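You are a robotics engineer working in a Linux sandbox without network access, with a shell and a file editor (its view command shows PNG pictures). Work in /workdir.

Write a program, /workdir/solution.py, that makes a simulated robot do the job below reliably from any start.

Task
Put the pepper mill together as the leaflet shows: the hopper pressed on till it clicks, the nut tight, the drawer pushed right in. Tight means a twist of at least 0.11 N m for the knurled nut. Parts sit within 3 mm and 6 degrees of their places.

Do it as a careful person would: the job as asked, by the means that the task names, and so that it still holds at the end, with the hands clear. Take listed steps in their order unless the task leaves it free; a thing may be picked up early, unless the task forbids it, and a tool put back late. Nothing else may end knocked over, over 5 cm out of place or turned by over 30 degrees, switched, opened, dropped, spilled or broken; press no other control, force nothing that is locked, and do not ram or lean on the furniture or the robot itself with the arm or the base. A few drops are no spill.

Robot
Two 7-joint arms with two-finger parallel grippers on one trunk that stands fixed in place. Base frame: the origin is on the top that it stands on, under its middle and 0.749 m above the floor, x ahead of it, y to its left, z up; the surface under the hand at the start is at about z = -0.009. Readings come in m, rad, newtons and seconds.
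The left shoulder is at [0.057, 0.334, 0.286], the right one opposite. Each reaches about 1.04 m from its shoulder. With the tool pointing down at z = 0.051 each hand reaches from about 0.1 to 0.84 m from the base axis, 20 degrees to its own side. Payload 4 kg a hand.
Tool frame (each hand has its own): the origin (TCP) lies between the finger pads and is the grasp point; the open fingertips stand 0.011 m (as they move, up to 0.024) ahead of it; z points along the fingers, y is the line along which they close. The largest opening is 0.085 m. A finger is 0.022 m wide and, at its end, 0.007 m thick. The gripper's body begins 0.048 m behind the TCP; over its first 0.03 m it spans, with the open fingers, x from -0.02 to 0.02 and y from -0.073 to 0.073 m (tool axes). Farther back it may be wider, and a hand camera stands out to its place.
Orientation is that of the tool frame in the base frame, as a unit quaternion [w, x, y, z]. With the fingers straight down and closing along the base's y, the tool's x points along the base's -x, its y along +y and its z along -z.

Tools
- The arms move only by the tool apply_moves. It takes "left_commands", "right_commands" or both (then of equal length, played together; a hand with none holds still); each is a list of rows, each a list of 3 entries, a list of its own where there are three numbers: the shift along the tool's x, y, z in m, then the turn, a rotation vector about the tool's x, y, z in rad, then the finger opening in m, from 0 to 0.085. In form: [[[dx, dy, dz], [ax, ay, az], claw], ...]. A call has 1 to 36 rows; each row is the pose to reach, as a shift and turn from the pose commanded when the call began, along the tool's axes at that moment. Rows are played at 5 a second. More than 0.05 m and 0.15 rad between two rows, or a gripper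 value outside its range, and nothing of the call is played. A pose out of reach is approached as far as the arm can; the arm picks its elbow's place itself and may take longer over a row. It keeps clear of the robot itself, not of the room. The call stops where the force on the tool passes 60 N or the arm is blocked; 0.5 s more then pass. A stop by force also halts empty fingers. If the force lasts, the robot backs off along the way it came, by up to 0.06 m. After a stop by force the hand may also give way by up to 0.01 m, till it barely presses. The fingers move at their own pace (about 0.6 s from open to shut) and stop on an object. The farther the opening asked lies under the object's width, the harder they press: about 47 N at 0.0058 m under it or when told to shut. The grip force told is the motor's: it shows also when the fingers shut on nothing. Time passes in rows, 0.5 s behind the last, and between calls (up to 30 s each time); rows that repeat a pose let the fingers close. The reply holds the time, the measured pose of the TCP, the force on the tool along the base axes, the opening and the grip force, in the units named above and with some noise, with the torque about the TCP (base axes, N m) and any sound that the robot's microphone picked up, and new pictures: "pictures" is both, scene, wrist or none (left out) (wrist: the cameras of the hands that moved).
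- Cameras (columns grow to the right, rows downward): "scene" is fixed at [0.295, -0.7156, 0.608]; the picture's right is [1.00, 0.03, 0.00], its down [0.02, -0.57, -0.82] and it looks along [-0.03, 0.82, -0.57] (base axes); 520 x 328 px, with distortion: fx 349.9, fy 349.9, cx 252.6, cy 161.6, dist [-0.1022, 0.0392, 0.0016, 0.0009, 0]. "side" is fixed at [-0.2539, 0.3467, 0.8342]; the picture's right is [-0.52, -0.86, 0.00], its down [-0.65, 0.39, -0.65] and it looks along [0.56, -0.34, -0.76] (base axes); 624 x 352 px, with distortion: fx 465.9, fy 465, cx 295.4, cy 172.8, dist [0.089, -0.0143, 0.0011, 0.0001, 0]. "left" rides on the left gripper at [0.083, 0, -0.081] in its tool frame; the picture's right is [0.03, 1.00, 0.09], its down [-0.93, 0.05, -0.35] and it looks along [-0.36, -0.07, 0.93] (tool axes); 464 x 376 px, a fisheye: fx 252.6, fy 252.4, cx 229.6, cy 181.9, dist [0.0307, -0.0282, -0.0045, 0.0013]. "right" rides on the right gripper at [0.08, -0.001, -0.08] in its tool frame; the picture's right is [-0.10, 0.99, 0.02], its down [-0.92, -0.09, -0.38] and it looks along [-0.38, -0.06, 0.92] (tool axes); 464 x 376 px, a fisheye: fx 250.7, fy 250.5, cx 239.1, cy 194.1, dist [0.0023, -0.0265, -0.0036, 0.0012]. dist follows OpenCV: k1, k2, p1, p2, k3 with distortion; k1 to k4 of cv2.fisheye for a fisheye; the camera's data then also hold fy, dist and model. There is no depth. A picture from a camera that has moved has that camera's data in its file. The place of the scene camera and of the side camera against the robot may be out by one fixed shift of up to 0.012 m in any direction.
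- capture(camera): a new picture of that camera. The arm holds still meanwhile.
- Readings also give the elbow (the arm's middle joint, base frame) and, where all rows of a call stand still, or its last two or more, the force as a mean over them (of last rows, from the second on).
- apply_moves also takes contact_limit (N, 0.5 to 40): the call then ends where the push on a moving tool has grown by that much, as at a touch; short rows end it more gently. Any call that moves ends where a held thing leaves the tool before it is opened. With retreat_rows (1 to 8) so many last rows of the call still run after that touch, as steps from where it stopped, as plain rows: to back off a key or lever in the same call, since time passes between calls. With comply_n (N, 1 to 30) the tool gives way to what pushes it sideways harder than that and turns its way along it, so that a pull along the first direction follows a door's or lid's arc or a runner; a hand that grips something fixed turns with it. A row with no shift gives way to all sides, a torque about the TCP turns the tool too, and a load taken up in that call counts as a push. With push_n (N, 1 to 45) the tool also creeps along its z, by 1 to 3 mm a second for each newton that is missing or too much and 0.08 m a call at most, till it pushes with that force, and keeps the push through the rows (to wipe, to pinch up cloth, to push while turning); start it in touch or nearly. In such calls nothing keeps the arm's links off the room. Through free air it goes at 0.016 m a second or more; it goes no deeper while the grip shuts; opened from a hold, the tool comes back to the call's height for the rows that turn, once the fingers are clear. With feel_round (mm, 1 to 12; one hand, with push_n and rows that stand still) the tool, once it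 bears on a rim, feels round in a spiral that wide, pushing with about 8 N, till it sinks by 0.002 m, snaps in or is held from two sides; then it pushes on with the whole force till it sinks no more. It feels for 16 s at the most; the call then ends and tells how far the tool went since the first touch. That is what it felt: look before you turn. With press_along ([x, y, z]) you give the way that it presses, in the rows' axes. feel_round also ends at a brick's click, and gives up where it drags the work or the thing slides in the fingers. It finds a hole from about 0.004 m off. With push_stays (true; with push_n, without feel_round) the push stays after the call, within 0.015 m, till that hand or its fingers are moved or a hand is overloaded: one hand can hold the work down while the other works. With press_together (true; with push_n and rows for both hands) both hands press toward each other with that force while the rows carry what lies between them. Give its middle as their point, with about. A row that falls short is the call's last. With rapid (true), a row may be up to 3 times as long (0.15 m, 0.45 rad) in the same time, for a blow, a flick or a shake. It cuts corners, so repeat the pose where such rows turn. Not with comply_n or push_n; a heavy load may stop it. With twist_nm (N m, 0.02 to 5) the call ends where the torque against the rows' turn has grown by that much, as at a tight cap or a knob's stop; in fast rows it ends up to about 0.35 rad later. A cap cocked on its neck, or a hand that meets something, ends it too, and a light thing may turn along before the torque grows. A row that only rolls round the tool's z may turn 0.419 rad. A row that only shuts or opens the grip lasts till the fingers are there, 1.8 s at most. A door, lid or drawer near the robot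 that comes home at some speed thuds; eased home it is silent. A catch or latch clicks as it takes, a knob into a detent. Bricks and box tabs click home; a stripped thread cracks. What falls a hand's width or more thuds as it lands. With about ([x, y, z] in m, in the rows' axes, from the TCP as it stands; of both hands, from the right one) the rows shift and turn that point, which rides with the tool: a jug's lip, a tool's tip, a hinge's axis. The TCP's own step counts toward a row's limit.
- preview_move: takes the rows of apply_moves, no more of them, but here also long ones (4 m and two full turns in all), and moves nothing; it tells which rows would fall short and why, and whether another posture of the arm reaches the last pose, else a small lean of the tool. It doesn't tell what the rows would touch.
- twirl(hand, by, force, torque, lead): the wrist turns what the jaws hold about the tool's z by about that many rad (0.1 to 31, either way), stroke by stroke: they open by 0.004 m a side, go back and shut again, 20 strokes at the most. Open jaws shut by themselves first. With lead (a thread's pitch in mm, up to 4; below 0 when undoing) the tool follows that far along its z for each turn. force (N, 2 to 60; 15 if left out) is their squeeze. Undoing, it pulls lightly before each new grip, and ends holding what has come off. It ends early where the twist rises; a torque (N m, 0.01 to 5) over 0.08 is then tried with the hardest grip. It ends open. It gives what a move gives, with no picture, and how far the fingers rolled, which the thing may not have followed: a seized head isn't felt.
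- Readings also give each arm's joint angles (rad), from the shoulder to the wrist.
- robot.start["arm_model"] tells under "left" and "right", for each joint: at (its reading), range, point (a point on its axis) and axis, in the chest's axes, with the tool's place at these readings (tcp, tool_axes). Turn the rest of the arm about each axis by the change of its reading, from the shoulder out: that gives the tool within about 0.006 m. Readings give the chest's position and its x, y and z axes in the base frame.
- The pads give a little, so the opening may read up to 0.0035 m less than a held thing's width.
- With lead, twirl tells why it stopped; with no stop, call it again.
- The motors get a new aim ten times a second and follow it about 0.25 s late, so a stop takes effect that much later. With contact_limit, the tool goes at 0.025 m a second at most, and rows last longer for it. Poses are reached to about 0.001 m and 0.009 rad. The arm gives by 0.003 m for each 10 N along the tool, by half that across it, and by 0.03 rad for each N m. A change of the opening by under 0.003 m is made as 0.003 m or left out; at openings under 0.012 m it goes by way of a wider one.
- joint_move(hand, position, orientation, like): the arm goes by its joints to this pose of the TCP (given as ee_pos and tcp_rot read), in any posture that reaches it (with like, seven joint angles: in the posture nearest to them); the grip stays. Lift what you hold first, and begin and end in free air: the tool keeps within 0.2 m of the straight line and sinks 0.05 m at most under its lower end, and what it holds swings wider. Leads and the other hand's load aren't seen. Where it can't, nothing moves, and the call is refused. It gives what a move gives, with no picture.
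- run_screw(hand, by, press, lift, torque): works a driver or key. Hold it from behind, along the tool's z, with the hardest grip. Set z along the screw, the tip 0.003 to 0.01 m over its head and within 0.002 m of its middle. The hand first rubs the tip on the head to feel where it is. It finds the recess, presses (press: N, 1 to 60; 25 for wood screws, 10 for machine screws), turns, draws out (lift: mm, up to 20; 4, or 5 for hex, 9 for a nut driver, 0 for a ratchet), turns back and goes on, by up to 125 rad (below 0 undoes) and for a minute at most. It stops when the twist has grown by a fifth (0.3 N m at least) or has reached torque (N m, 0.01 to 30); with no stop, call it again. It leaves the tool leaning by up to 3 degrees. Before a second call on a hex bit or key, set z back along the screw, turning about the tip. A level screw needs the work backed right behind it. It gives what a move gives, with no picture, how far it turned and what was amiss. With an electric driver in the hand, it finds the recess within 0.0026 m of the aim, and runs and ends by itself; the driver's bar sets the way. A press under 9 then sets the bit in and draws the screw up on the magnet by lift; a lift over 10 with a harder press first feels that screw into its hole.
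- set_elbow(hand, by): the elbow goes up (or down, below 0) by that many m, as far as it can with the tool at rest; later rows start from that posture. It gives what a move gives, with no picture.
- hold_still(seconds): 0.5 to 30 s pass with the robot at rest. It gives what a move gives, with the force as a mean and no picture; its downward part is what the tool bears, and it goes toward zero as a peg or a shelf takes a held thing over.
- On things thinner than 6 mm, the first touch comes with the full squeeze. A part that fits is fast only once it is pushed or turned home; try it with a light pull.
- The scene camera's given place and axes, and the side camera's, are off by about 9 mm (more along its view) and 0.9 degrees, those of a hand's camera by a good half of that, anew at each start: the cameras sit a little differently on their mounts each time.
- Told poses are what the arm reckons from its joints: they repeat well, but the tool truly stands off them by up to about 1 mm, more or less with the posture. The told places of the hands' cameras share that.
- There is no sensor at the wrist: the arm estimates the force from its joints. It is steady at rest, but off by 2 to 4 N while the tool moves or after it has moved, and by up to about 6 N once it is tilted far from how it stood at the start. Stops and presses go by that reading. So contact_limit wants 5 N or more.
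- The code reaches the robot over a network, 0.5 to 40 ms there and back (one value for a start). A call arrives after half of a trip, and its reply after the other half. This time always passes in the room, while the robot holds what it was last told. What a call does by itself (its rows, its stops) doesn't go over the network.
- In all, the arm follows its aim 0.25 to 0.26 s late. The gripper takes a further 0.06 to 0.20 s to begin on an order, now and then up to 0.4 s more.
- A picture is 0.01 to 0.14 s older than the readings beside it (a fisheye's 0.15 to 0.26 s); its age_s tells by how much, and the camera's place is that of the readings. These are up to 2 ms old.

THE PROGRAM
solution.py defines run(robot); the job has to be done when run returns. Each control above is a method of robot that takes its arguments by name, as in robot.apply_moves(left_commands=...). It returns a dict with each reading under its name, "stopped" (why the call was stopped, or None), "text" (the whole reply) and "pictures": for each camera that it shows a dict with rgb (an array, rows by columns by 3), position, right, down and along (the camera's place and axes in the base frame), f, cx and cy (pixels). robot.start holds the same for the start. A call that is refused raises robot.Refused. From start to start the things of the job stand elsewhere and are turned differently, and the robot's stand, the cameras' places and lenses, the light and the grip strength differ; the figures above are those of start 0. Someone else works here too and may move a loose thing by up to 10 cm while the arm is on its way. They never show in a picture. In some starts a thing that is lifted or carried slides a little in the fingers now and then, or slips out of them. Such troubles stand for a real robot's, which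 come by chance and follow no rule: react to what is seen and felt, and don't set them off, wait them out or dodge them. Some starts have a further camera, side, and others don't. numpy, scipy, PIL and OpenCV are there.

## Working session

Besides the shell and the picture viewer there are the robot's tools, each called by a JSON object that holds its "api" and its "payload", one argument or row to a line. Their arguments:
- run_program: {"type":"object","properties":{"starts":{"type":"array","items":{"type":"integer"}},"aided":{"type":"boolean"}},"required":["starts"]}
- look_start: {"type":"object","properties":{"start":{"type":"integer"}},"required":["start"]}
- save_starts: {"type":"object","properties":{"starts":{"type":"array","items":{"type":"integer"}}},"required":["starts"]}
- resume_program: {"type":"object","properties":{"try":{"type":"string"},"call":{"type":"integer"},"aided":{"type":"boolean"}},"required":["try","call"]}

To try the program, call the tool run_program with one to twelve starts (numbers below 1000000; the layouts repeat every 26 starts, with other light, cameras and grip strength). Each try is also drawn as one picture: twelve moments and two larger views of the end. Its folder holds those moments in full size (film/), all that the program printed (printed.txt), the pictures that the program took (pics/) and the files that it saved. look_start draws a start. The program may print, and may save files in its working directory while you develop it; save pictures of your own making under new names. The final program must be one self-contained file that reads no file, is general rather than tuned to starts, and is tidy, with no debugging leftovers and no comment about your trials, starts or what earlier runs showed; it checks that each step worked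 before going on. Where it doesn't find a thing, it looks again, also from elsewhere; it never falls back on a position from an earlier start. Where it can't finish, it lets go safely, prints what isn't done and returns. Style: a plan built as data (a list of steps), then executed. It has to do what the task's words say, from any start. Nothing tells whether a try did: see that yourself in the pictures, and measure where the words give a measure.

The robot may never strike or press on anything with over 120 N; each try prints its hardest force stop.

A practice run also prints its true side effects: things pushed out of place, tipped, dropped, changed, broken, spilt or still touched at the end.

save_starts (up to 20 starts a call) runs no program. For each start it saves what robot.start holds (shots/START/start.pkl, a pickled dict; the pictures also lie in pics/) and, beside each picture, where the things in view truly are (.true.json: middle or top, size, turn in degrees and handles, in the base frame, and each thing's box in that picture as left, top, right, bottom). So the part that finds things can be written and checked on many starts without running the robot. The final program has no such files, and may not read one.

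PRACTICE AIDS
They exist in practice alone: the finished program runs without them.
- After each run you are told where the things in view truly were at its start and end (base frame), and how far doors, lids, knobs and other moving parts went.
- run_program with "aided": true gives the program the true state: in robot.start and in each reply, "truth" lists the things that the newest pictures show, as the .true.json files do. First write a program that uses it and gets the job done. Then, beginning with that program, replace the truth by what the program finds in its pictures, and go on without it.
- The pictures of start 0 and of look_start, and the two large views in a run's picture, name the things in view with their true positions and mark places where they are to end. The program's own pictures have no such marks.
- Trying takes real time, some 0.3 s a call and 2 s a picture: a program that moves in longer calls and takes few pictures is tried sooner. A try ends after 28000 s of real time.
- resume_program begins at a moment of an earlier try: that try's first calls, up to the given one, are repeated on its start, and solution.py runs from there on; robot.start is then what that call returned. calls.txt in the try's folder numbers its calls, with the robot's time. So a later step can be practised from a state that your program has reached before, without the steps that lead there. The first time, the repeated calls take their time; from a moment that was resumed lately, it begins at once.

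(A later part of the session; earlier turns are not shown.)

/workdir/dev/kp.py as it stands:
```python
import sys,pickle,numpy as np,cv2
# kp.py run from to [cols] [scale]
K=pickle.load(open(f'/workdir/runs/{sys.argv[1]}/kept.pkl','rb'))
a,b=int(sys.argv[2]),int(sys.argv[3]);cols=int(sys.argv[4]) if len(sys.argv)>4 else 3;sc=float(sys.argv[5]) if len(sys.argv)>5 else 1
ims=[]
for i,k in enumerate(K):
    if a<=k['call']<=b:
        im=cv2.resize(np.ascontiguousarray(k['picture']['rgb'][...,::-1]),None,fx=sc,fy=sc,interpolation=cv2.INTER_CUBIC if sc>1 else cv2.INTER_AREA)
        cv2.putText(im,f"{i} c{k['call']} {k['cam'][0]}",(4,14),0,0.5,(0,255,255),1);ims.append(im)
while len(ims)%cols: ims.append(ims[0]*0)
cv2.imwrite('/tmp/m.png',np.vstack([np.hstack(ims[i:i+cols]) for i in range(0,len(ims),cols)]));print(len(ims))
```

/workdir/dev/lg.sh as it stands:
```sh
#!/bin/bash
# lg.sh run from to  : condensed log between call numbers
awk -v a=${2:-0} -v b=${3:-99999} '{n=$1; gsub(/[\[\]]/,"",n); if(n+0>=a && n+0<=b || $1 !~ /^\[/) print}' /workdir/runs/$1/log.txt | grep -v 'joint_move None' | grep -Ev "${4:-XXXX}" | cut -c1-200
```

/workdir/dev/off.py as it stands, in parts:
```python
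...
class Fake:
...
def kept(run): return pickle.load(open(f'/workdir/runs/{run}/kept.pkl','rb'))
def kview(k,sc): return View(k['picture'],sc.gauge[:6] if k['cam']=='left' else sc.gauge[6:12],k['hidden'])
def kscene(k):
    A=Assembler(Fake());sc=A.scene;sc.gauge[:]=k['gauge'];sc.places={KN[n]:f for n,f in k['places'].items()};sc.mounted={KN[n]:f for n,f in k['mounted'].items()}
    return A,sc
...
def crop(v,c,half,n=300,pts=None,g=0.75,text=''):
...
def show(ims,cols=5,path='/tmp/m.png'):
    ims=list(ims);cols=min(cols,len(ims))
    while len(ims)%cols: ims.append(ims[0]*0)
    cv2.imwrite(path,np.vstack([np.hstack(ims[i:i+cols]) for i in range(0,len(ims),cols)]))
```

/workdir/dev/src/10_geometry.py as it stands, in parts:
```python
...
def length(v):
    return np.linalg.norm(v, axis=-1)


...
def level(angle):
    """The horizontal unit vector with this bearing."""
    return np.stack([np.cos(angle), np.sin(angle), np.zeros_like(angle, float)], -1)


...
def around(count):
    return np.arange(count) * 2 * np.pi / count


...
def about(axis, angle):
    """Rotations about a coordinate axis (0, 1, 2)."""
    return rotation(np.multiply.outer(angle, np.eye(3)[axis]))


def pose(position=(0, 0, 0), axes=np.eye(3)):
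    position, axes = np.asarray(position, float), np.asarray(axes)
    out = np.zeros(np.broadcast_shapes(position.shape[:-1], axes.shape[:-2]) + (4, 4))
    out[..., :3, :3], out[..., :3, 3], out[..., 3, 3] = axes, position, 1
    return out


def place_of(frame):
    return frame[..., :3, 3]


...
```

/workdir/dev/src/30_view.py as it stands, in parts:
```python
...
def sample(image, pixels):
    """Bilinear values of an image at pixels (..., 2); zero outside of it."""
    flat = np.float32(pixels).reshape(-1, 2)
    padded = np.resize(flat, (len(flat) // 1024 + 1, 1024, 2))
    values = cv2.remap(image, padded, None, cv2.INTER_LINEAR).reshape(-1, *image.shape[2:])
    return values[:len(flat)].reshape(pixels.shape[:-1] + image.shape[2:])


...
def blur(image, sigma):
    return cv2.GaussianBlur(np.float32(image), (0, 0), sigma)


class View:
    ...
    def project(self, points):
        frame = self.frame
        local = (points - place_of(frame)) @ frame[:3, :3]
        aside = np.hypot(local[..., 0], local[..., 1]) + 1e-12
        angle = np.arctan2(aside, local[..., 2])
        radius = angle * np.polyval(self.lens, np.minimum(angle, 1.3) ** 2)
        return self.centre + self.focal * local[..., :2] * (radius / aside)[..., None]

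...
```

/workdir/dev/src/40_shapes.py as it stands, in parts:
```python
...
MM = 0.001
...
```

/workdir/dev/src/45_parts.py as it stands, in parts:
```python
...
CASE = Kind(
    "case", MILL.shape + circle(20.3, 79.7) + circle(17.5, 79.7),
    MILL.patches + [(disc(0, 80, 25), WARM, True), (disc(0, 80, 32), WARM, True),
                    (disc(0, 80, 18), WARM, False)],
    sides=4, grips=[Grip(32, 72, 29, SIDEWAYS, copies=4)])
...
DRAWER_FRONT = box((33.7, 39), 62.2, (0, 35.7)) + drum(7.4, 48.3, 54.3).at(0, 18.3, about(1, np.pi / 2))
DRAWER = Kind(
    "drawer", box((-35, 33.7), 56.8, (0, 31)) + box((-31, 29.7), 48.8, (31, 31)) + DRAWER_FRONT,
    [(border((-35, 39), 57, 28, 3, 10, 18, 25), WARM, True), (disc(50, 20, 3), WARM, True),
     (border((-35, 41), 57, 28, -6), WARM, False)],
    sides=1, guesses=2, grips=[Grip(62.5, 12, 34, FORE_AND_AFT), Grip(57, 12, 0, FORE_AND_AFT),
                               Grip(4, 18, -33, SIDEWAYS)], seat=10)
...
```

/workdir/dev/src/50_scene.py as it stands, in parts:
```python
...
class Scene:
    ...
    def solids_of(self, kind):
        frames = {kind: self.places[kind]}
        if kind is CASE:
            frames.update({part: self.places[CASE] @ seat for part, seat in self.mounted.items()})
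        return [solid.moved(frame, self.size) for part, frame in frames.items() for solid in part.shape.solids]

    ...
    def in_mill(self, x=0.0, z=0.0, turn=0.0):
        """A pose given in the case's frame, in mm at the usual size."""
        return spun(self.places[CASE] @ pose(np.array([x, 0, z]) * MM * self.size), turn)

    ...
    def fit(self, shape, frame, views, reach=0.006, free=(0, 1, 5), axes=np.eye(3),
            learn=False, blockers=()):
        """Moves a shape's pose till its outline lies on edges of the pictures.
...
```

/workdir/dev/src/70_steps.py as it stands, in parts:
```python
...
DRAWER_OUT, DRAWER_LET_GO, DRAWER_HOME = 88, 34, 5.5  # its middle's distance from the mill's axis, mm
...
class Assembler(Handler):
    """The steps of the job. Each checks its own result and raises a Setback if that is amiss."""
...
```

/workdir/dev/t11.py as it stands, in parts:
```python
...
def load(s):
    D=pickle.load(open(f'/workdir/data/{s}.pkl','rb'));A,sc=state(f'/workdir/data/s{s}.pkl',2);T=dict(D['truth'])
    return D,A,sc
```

```bash
cd /workdir && dev/lg.sh 032_start1 990 1250 'err case|stray|track case|hover|hold |in hand|load ' | cut -c1-190 | head -70; echo ...; dev/lg.sh 032_start1 1250 1990 'err case|stray|hover|load |lower nut|twirl|track case 1 0.[3-6]' | cut -c1-190 | tail -62
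```

```text
[996] lower nut [0. 0. 0.] 0.26 4.2 [0.07 0.24] [-0.1 -2.4  2.1]
[1004] lower nut [0.8 0.  0. ] 0.26 4.3 [-0.13  1.34] [-0.9 -1.2  1. ]
[1012] lower nut [0.4  0.69 0.  ] 0.26 4.4 [-0.53  0.65] [-0.4 -1.9  0.7]
[1020] lower nut [-0.4   0.69  0.  ] 0.26 4.1 [-0.03  0.35] [-2.8  0.1  1.4]
[1028] lower nut [-0.8  0.   0. ] 0.26 4.1 [-0.53  0.64] [0.1 0.  1.2]
[1036] lower nut [-0.4  -0.69  0.  ] 0.26 4.1 [0.07 0.63] [-2.1 -2.2 -0.6]
[1044] lower nut [ 0.4  -0.69  0.  ] 0.26 4.1 [-0.03  0.53] [-0.9 -1.3 -0.1]
[1052] lower nut [1.6 0.  0. ] 0.26 4.0 [0.17 0.04] [-1.3 -2.   0. ]
[1060] lower nut [1.13 1.13 0.  ] 0.26 4.2 [-0.16  0.21] [-1.5 -0.3  1.2]
[1068] lower nut [0.  1.6 0. ] 0.26 4.2 [-0.03  0.04] [-1.6 -0.5  0.5]
[1076] lower nut [-1.13  1.13  0.  ] 0.26 4.0 [-0.09  1.01] [-1.3 -2.   0.9]
[1084] lower nut [-1.6  0.   0. ] 0.26 4.2 [-0.43  0.94] [ 0.5 -1.   1.3]
[1092] lower nut [-1.13 -1.13  0.  ] 0.26 4.1 [0.01 0.77] [-0.8 -0.7  0.7]
[1100] lower nut [-0.  -1.6  0. ] 0.26 4.1 [-0.23  0.44] [-0.8  0.   2.1]
[1108] lower nut [ 1.13 -1.13  0.  ] 0.26 4.1 [0.54 1.27] [-0.3  0.5  0. ]
[1110] !! the nut did not go into its seat
[1110] == the nut on the thread 1588.8 1110
[1129] lower nut [0. 0. 0.] 0.26 4.0 [0.29 0.34] [-1.4 -0.9  0.2]
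[1137] lower nut [0.8 0.  0. ] 0.26 4.3 [ 0.49 -0.26] [ 0.  -2.3  1.2]
[1145] lower nut [0.4  0.69 0.  ] 0.26 4.0 [0.29 0.75] [-1.6 -1.5  1.1]
[1153] lower nut [-0.4   0.69  0.  ] 0.26 4.2 [0.39 0.55] [-1.1 -1.  -0.1]
[1161] lower nut [-0.8  0.   0. ] 0.26 3.9 [0.19 0.54] [ 0.3 -1.3 -0.5]
[1169] lower nut [-0.4  -0.69  0.  ] 0.26 4.0 [0.09 0.14] [-0.4 -0.2 -1.2]
[1177] lower nut [ 0.4  -0.69  0.  ] 0.26 3.9 [0.29 1.24] [-1.5 -1.4  0. ]
[1185] lower nut [1.6 0.  0. ] 0.26 4.0 [-0.11  0.54] [-0.9 -2.5 -0.6]
[1193] lower nut [1.13 1.13 0.  ] 0.26 4.1 [0.36 0.11] [-1.5 -0.1  1.6]
[1201] lower nut [0.  1.6 0. ] 0.26 3.9 [0.19 0.44] [ 0.1  0.  -0.2]
[1209] lower nut [-1.13  1.13  0.  ] 0.26 4.1 [0.22 0.01] [-0.9  0.4  1.2]
[1217] lower nut [-1.6  0.   0. ] 0.26 3.9 [0.29 0.54] [-0.2 -0.8  0.3]
[1225] lower nut [-1.13 -1.13  0.  ] 0.26 3.8 [-0.48  0.18] [-0.4 -1.5  1.6]
[1233] lower nut [-0.  -1.6  0. ] 0.26 4.1 [ 0.29 -0.06] [-1.1 -1.   1.2]
[1241] lower nut [ 1.13 -1.13  0.  ] 0.26 4.1 [ 0.26 -0.42] [-0.4 -0.6  0.1]
[1243] !! the nut did not go into its seat
[1243] == the nut on the thread 1707.6 1243
...
[1511] hold nut None 14.0
[1511] hold nut None 14.0
[1520] track nut 2 0.28 [-0.56 -0.31]
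[1520] !! there is no way to take the nut
[1520] == the nut tight 2579.5 1520
[1520] hold nut None 14.0
[1520] hold nut None 14.0
[1530] track nut 2 0.29 [0.33 0.26]
[1530] !! there is no way to take the nut
[1530] == the crank pointing as on the leaflet 2593.9 1530
[1537] crank [0.26, 0.26, 0.26, 0.26, 0.16, 0.13] [65.    8.81]
[1557] crank [0.24, 0.24, 0.24, 0.24, 0.14, 0.13] [62.8   9.36]
[1577] crank [0.25, 0.24, 0.24, 0.24, 0.13, 0.12] [60.49  9.03]
[1597] crank [0.23, 0.22, 0.22, 0.22, 0.14, 0.13] [59.05  9.45]
[1617] crank [0.21, 0.2, 0.2, 0.2, 0.15, 0.15] [58.94 10.12]
[1629] !! the crank does not point as on the leaflet
[1629] == the crank pointing as on the leaflet 2744.8 1629
[1637] crank [0.23, 0.23, 0.23, 0.15, 0.13, 0.13] [54.69 13.45]
[1657] crank [0.28, 0.28, 0.2, 0.14, 0.14, 0.14] [52.84  9.88]
[1679] crank [0.25, 0.25, 0.15, 0.13, 0.13, 0.13] [53.66 10.42]
[1701] crank [0.25, 0.25, 0.25, 0.22, 0.14, 0.13] [52.43  9.35]
[1723] crank [0.24, 0.24, 0.22, 0.12, 0.12, 0.11] [52.77  8.13]
[1736] !! the crank does not point as on the leaflet
[1736] == the crank pointing as on the leaflet 2908.2 1736
[1745] crank [0.26, 0.26, 0.25, 0.14, 0.14, 0.14] [52.62  9.01]
[1767] crank [0.27, 0.27, 0.26, 0.26, 0.14, 0.12] [52.1  10.69]
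[1789] crank [0.24, 0.24, 0.13, 0.13, 0.12, 0.12] [52.66  9.76]
[1811] crank [0.27, 0.27, 0.13, 0.12, 0.12, 0.11] [53.97  8.47]
[1833] crank [0.28, 0.28, 0.12, 0.12, 0.1, 0.1] [53.77  8.86]
[1846] !! the crank does not point as on the leaflet
[1846] == the drawer in its opening 3079.0 1846
[1857] front 0.692076363379146
[1857] hold drawer ('right', 0.15, 62.5, 0.0) 2.95
[1870] track drawer 2 0.3 [ 0.91 -0.16]
[1870] hold drawer ('right', 0.15, 62.5, 0.0) 2.95
[1875] track drawer 1 0.36 [0.4  0.11]
[1875]   err drawer [0.86 0.38 0.61] 0.2
[1881] grip drawer 62.9 62.7 [ 0.14 -0.48 -0.04]
[1882] bias [-0.09 -0.13  0.01]
[1887]   in hand 212 drawer [-0.36  0.38  1.94] tilt 3
[1887] still there 0.7116376521323603 [0.91 0.35 0.  ]
[1891]   in hand 213 drawer [-1.63 -0.14 -1.04] tilt 1
[1896] floor -2.84678565699246 None
[1902] slid True [ 1.3 -2.1  0.5]
[1904] == the drawer right in 3164.6 1904
[1914] drawer [0.12, 0.21, 0.18, 0.08, 0.11, 0.12, 0.17, 0.15, 0.14, 0.26, 0.25] [54.59  0.23 10.  ] 0.00948343074784861
[1914] !! the drawer is not seen in the case
[1914] == the drawer right in 3181.2 1914
[1922] search drawer [[0.3, 0.07], [0.17, 0.05], [0.21, 0.12], [0.11, 0.1], [0.1, 0.07]]
[1937] search drawer [[0.24, 0.03], [0.13], [0.08, 0.08], [0.09, 0.01], [0.09, 0.0]]
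[1945] front 0.5744492740689131
[1945] hold drawer ('right', 0.3, 62.5, 0.0) 2.3
[1959] track drawer 2 0.18 [ 2.05 -0.15]
[1959] search drawer [[0.1, 0.04, 0.03]]
[1959] hold drawer ('right', 0.3, 62.5, 0.0) 2.3
[1965] track drawer 1 0.31 [-5.17  6.95]
[1965] !! the drawer has been moved
[1965] == the drawer right in 3268.1 1965
[1975] front 0.625863824270603
[1975] hold drawer ('right', 0.3, 62.5, 0.0) 2.37
[1987] track drawer 2 0.25 [ 1.59 -2.78]
[1987] hold drawer ('right', 0.3, 62.5, 0.0) 2.28
```

```bash
cd /workdir && dev/lg.sh 032_start1 1243 1500 'err case|stray|hover|load |track case 1 0.[3-6]|in hand' | cut -c1-170 | head -60; dev/lg.sh 032_start1 1880 1905 'err case'; grep -h "floor\|slid\|pushed" runs/02[34]*/log.txt; grep -h "lower nut" runs/02[34]*/log.txt | cut -c1-100| head -12; python dev/kp.py 032_start1 1882 1915 3
```

```text
[1243] !! the nut did not go into its seat
[1243] == the nut on the thread 1707.6 1243
[1250] hold nut ('right', 0.0, 21.5, 0.0) 0.0
[1259] track nut 2 0.15 [-1.73 -0.15]
[1259] search nut [[0.07, 0.06, 0.03]]
[1259] hold nut ('right', 0.0, 21.5, 0.0) 0.0
[1262] track nut 1 0.45 [ 4.21 -3.4 ]
[1262] !! the nut has been moved
[1262] == the nut on the thread 1734.6 1262
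[1262] hold nut ('right', 0.0, 21.5, 0.0) 0.0
[1270] track nut 2 0.06 [-0.05 -0.3 ]
[1270] search nut [[0.07, 0.01, 0.0]]
[1270] hold nut ('right', 0.0, 21.5, 0.0) 0.0
[1273] track nut 1 0.43 [-0.21  0.79]
[1273]   err nut [ 0.33 -3.31 -0.82] 
[1279] grip nut 21.1 21.6 [-0.69 -1.23  0.19]
[1290] grip nut 21.1 21.6 [ 0.6 -0.5 -0.3]
[1291] bias [ 1.5  -1.5   0.02]
[1310] lower nut [0. 0. 0.] 0.26 -3.0 [ 0.02 -0.45] [-0.1 -0.9  0.5]
[1312] == the nut tight 1802.9 1312
[1321] crank [0.24, 0.24, 0.24, 0.24, 0.11, 0.11] [-65.84   8.39]
[1321] post 0.2043394470012656 [[-0.5, -0.86, -0.07], [0.21, 0.14, 0.14]] (array([ 0.23,  1.13,  0.  ,  2.22, -0.83,  1.36,  0.15]), 0.39237133967444593)
[1342]   > twirl the grip shut on nothing [] thud 1885.8
[1342] twirl the grip shut on nothing 6.458 [ 0.1 -0.4 -2.6] [-0.01  0.  ] thud
[1345] track case 1 0.27 [-0.32 -0.3 ]
[1353]   > twirl it turns too hard, or the strokes slip, at about 0.12 N m []  1951.2
[1353] twirl it turns too hard, or the strokes slip, at about 0.12 N m 6.999 [-0.4  1.5  0. ] [ 0.01 -0.  ] thud
[1364] twirl None 12.008 [-1.7  4.2 -0.2] [-0.    0.01] thud
[1376] twirl None 8.587 [-1.7  2.6  0.5] [-0.01 -0.01] thud
[1388] twirl None 8.308 [-1.4  4.6  0. ] [-0.01  0.  ] thud
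[1400] twirl None 7.435 [-3.   3.8  0. ] [-0. -0.] thud
[1403] track case 1 0.28 [-1.52  2.44]
[1411] twirl None 8.744 [-2.8  3.1  0.2] [-0.01  0.01] thud
[1423] twirl None 9.372 [-2.1  2.6  0.8] [ 0. -0.] thud
[1446] touch 151.5 -6.8191813394962715 None [-0.8 -0.3  5.1]
[1447] !! the nut did not come down tight
[1447] == the nut tight 2451.5 1447
[1459] search nut [[0.19, 0.03], [0.16, 0.02], [0.17, 0.01]]
[1474] search nut [[0.29, 0.06], [0.21, 0.08], [0.23, 0.12]]
[1489] search nut [[0.19, 0.0], [0.19, 0.0], [0.15, 0.0]]
[1489] hold nut None 14.0
[1489] hold nut None 14.0
[1881] grip drawer 62.9 62.7 [ 0.14 -0.48 -0.04]
[1882] bias [-0.09 -0.13  0.01]
[1887]   in hand 212 drawer [-0.36  0.38  1.94] tilt 3
[1887] load drawer -1.6 4.2 0.45 0.45
[1887] still there 0.7116376521323603 [0.91 0.35 0.  ]
[1891]   in hand 213 drawer [-1.63 -0.14 -1.04] tilt 1
[1891] load drawer 0.2 0.0 0.41 0.4
[1896] floor -2.84678565699246 None
[1902] slid True [ 1.3 -2.1  0.5]
[1904] == the drawer right in 3164.6 1904
[596] floor 0.2024481180698514
[602] slid False [ 0.9 -1.4 -3. ]
[615] pushed False [ 2.  -0.3  0.7] 
[601] floor -1.3134875795971659
[607] slid False [ 0.4 -0.3 -0.8]
[620] pushed False [-1.7  2.1 -0.1] 
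[664] floor 0.1611762324267484
[670] slid False [ 0.2 -2.2 -0.2]
[683] pushed False [ 0.8 -6.  -1.4] 
[830] floor 2.4663283723379124
[836] slid False [-0.9  0.7 -1.8]
[855] pushed False [7.4 3.2 0.8] 
[569] floor 0.1788404374402135
[575] slid False [-1.6  2.7  0.3]
[606] pushed False [-2.9  3.2 -0.4] 
[636] pushed False [-1.   3.   0.4] 
[610] floor -1.6168048365528145
[616] slid False [ 0.5 -1.7  1.6]
[632] pushed False [ 1.  -0.9  0.1] 
[360] lower nut [0. 0. 0.] 0.0 True -0.2 [0.45 0.53] [ 1.4 -0.7  0.9]
[406] lower nut [0. 0. 0.] 0.0 False -0.5 [-0.33 -0.03] [-0.2 -0.8  4.6]
[605] lower nut [0. 0. 0.] 0.0 False 0.0 [ 0.32 -0.1 ] [-1.9 -2.4  6.5]
[454] lower nut [0. 0. 0.] 0.0 True -1.3 [0.12 0.06] [1.9 1.2 3.9]
[583] lower nut [0. 0. 0.] 0.0 True 0.5 [0.26 0.85] [-0.5  0.4  0.7]
[382] lower nut [0. 0. 0.] 0.0 False 0.7 [0.56 0.2 ] [-1.8 -0.1  5.5]
[617] lower nut [0. 0. 0.] 0.0 True 1.4 [-0.12  0.14] [ 0.2 -1.   0.3]
[428] lower nut [0. 0. 0.] 0.0 True 1.2 [-0.25 -0.12] [-1.1  0.8  2. ]
6
```

View /tmp/m.png

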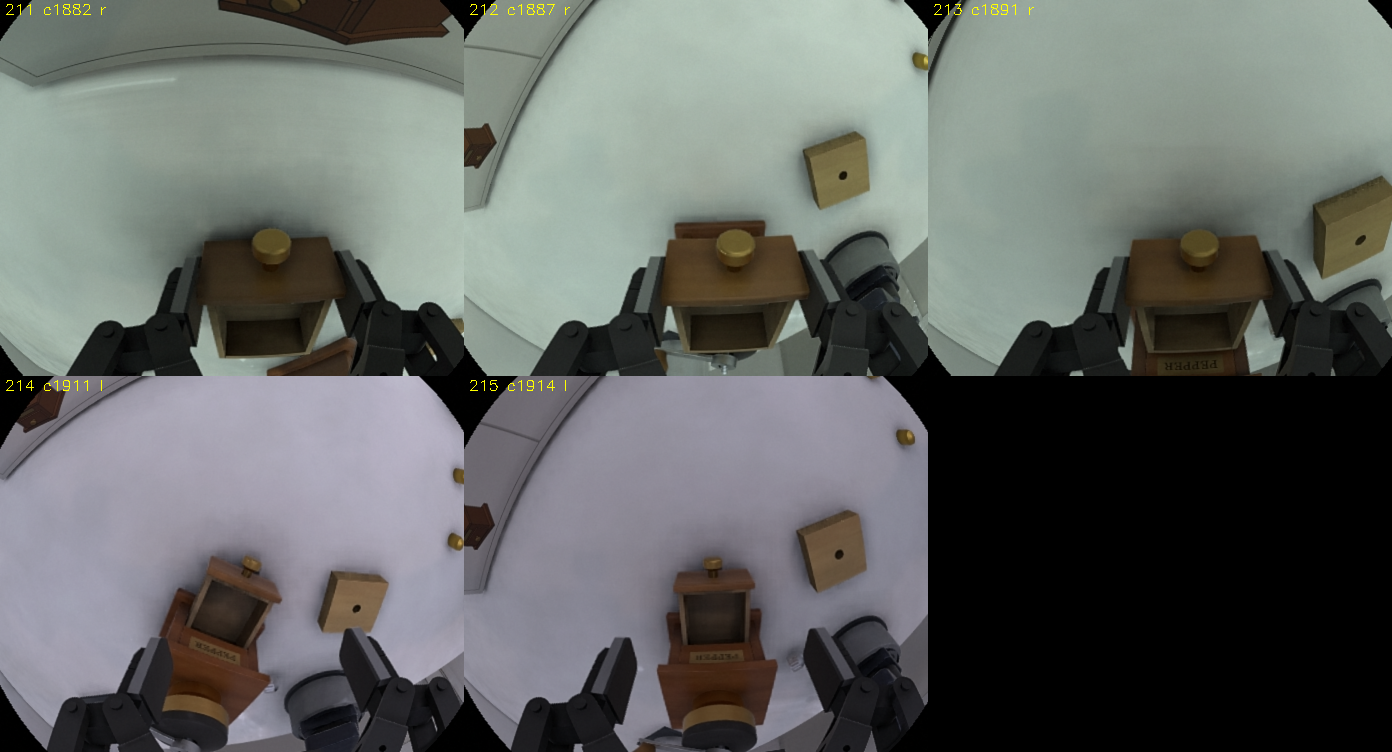

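```bash
cd /workdir && dev/lg.sh 032_start1 1291 1311 'case'; cat > dev/nuts.py <<'E'
exec(open('/workdir/dev/off.py').read())
import os
# groups of consecutive close views of a nut on the table
def groups(runs):
    for run in runs:
        if not os.path.exists(f'/workdir/runs/{run}/kept.pkl'): continue
        K=kept(run);g=[]
        for k in K+[None]:
            t=k and k['truth'].get('knurled nut')
            ok=t and not k.get('held') and t['centre'][2]<0.03 and length((place_of(k['tool'])-t['centre'])[:2])<0.07 and 0.035<k['tool'][2,3]<0.2 and k['width']>0.05
            if g and (not ok or length(np.array(t['centre'])-g[0]['truth']['knurled nut']['centre'])>0.001 or len(g)==4):
                yield run,g;g=[]
            if ok: g.append(k)
if __name__=='__main__' and 'make' in sys.argv:
    G=[(r,g) for r,g in groups(sorted(r for r in os.listdir('/workdir/runs') if r>='023')) if len(g)>1]
    pickle.dump(G,open('/workdir/data/nuts.pkl','wb'));ims=[]
    for run,g in G:
        t=g[0]['truth']['knurled nut'];A=Assembler(Fake());sc=A.scene;sc.gauge[:]=g[0]['gauge'];print(run,g[0]['call'],len(g),t['tilt'],end='; ')
        if t['tilt']>5 or run>'030': ims+=[crop(kview(k,sc),t['centre'],0.025,150,g=1,text=f"{run[9:]} {t['tilt']}") for k in g]
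    show(ims,9)
E
python dev/nuts.py make
```

```text
[1291] bias [ 1.5  -1.5   0.02]
[1292] hover 0.0 0.0 13 1
[1298]   in hand 148 nut [-0.33 -0.98 -0.59] tilt 180
[1298] load nut 0.1 0.0 0.19 0.19
[1304]   in hand 149 nut [ 0.01  0.56 -1.18] tilt 180
[1304] load nut -7.4 -0.0 0.18 0.15
[1310] lower nut [0. 0. 0.] 0.26 -3.0 [ 0.02 -0.45] [-0.1 -0.9  0.5]
023_start9 132 3 0; 023_start9 326 3 0; 024_start0 373 3 0; 024_start1 573 3 0; 024_start2 420 3 0; 024_start3 513 3 0; 024_start3 547 3 0; 024_start4 349 3 0; 024_start5 584 3 0; 024_start7 394 3 0; 027_start11 116 4 0; 027_start13 88 3 0; 027_start16 222 3 0; 027_start24 154 3 0; 028_start10 109 3 0; 028_start12 156 3 0; 028_start12 203 2 0; 028_start15 144 3 0; 028_start15 191 2 0; 028_start15 259 4 86; 028_start18 133 3 0; 028_start18 180 2 0; 028_start18 196 2 0; 028_start19 182 3 0; 028_start19 227 2 0; 028_start19 263 2 0; 028_start20 154 3 0; 028_start20 197 4 180; 028_start20 266 4 180; 032_start1 755 3 0; 032_start1 918 4 180; 032_start1 940 4 180; 032_start1 1254 4 180; 032_start1 1270 2 180; 032_start1 1477 4 90; 032_start1 1495 4 90; 032_start1 1514 4 90; 
```

View /tmp/m.png

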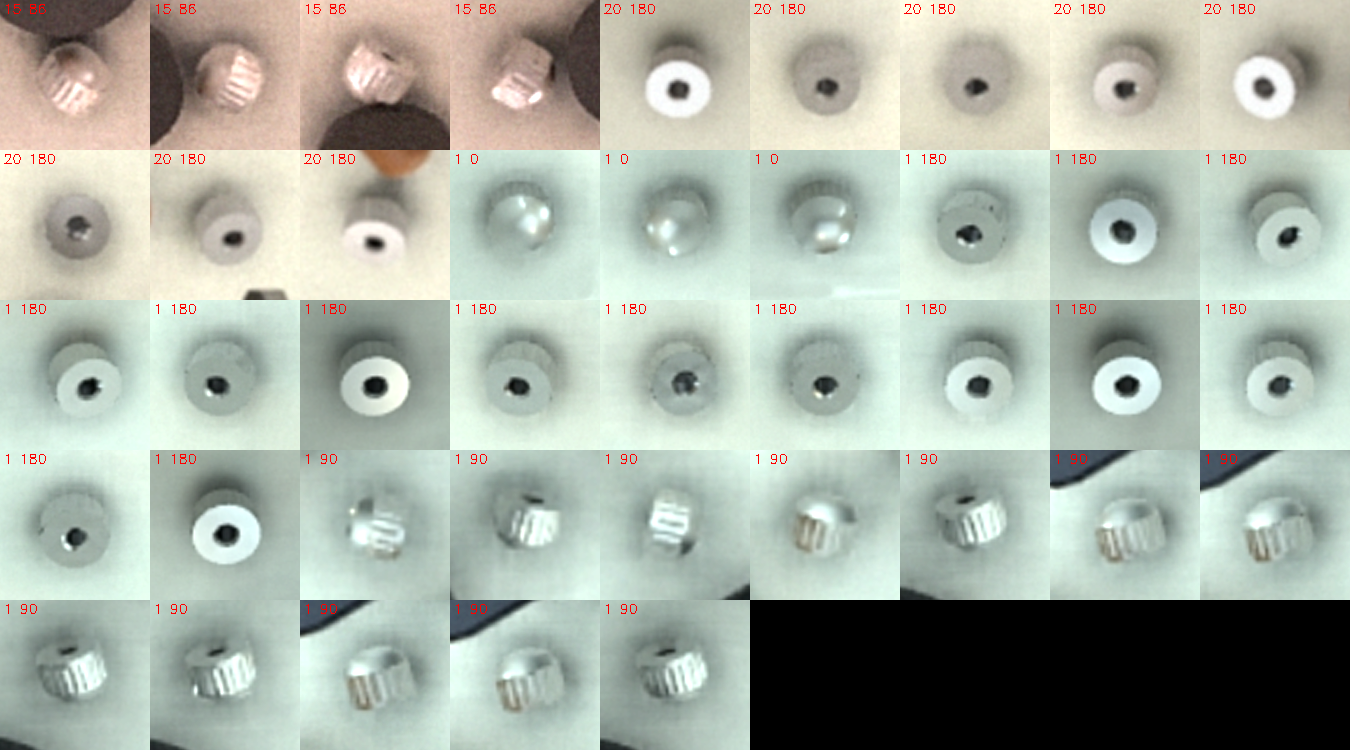

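```bash
cd /workdir && cat > /tmp/a.py <<'E'
exec(open('/workdir/dev/off.py').read())
G=pickle.load(open('/workdir/data/nuts.pkl','rb'))
def stripes(views,top):
    grid=np.mgrid[-9:9.1:0.5,-9:9.1:0.5,0:1].reshape(3,-1).T
    window=np.exp(-0.5*(length(grid)/4)**2);turns=around(36)[:18]
    waves=np.exp(2j*np.pi*(level(turns+np.pi/2)@grid.T)[:,None]/np.array([2.6,3,3.5,4.1])[:,None])*window/window.sum()
    P=[]
    for v in views:
        l=np.log(sample(np.float32(v.rgb.mean(-1)),v.project(top+grid*MM))+6).reshape(37,37)
        l=(l-blur(l,2)).ravel().clip(-0.1,0.1)
        P.append(np.abs(waves@l).max(1))
    P=np.mean(P,0);return turns[P.argmax()],P.max(),P.max()-np.median(P)
for run,g in G:
    t=g[0]['truth']['knurled nut'];A=Assembler(Fake());sc=A.scene;sc.gauge[:]=g[0]['gauge'];V=[kview(k,sc) for k in g]
    a,p,d=stripes(V,np.r_[t['centre'][:2],sc.table+0.019])
    print(run[9:],t['tilt'],t['yaw'] if t['tilt'] in range(60,120) else '',round(np.degrees(a)),round(p*1000,1),round(d*1000,1),end=' | ')
E
python /tmp/a.py
```

```text
9 0  0 7.3 4.2 | 9 0  110 3.9 0.9 | 0 0  0 3.1 0.5 | 1 0  170 3.3 0.8 | 2 0  100 2.2 0.8 | 3 0  30 2.7 0.6 | 3 0  90 3.4 1.1 | 4 0  90 5.6 2.6 | 5 0  90 3.1 0.8 | 7 0  100 3.8 0.9 | 11 0  80 5.5 2.7 | 13 0  100 3.1 0.9 | 16 0  90 3.9 1.0 | 24 0  70 5.0 1.8 | 10 0  100 5.5 2.1 | 12 0  110 5.2 1.7 | 12 0  30 1.5 0.9 | 15 0  130 4.3 0.9 | 15 0  80 1.1 0.5 | 15 86 136.0 60 15.9 11.3 | 18 0  90 4.6 2.3 | 18 0  90 2.3 1.9 | 18 0  90 2.5 2.0 | 19 0  90 4.1 1.5 | 19 0  70 0.6 0.2 | 19 0  100 0.7 0.2 | 20 0  100 3.9 0.9 | 20 180  160 9.0 1.0 | 20 180  90 7.7 1.3 | 1 0  20 4.8 1.3 | 1 180  170 12.7 1.2 | 1 180  30 12.6 2.3 | 1 180  150 11.9 1.4 | 1 180  150 14.2 2.2 | 1 90 -15.0 70 19.5 16.0 | 1 90 -15.0 70 22.2 18.4 | 1 90 -15.0 70 25.3 21.5 | 
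```

```bash
cd /workdir && cat runs/*/log.txt | grep -a "> twirl" | sed 's/.*> twirl //; s/[0-9.]\+/N/g; s/\[.*//' | sort | uniq -c; cat > /tmp/a.py <<'E'
exec(open('/workdir/dev/off.py').read())
K=kept('032_start1');A,scene=kscene(K[216]);views=[kview(k,scene) for k in K[214:216]];print(K[215]['truth']['pepper drawer'])
for tilt in (0,0.1,0.2):
  found=[scene.fit(DRAWER_FRONT,scene.in_mill(46,DRAWER.seat)@pose(axes=about(1,tilt))@pose(((x-46)*MM,0,0)),views,0.004,blockers=scene.solids_of(CASE)[2:3]) for x in np.arange(DRAWER_HOME,75,5)]
  print(tilt,[round(s,2) for _,s in found])
E
python /tmp/a.py
```

```text
      1 it turns too hard, or the strokes slip, at about N N m 
      1 the grip shut on nothing 
      8 the jaws are shut, and hold nothing 
     12 the twist at the wrist rose to the torque asked for 
{'name': 'pepper drawer', 'centre': [0.208, 0.042, 0.021], 'size': [0.063, 0.09, 0.036], 'yaw': 40.0, 'tilt': 6, 'foot_top_z': [-0.002, 0.044]}
0 [0.16, 0.21, 0.17, 0.08, 0.11, 0.12, 0.17, 0.15, 0.14, 0.26, 0.25, 0.22, 0.16, 0.11]
0.1 [0.2, 0.18, 0.09, 0.11, 0.13, 0.1, 0.18, 0.14, 0.18, 0.34, 0.36, 0.16, 0.14, 0.14]
0.2 [0.19, 0.1, 0.09, 0.12, 0.1, 0.13, 0.15, 0.17, 0.19, 0.29, 0.23, 0.2, 0.15, 0.09]
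```

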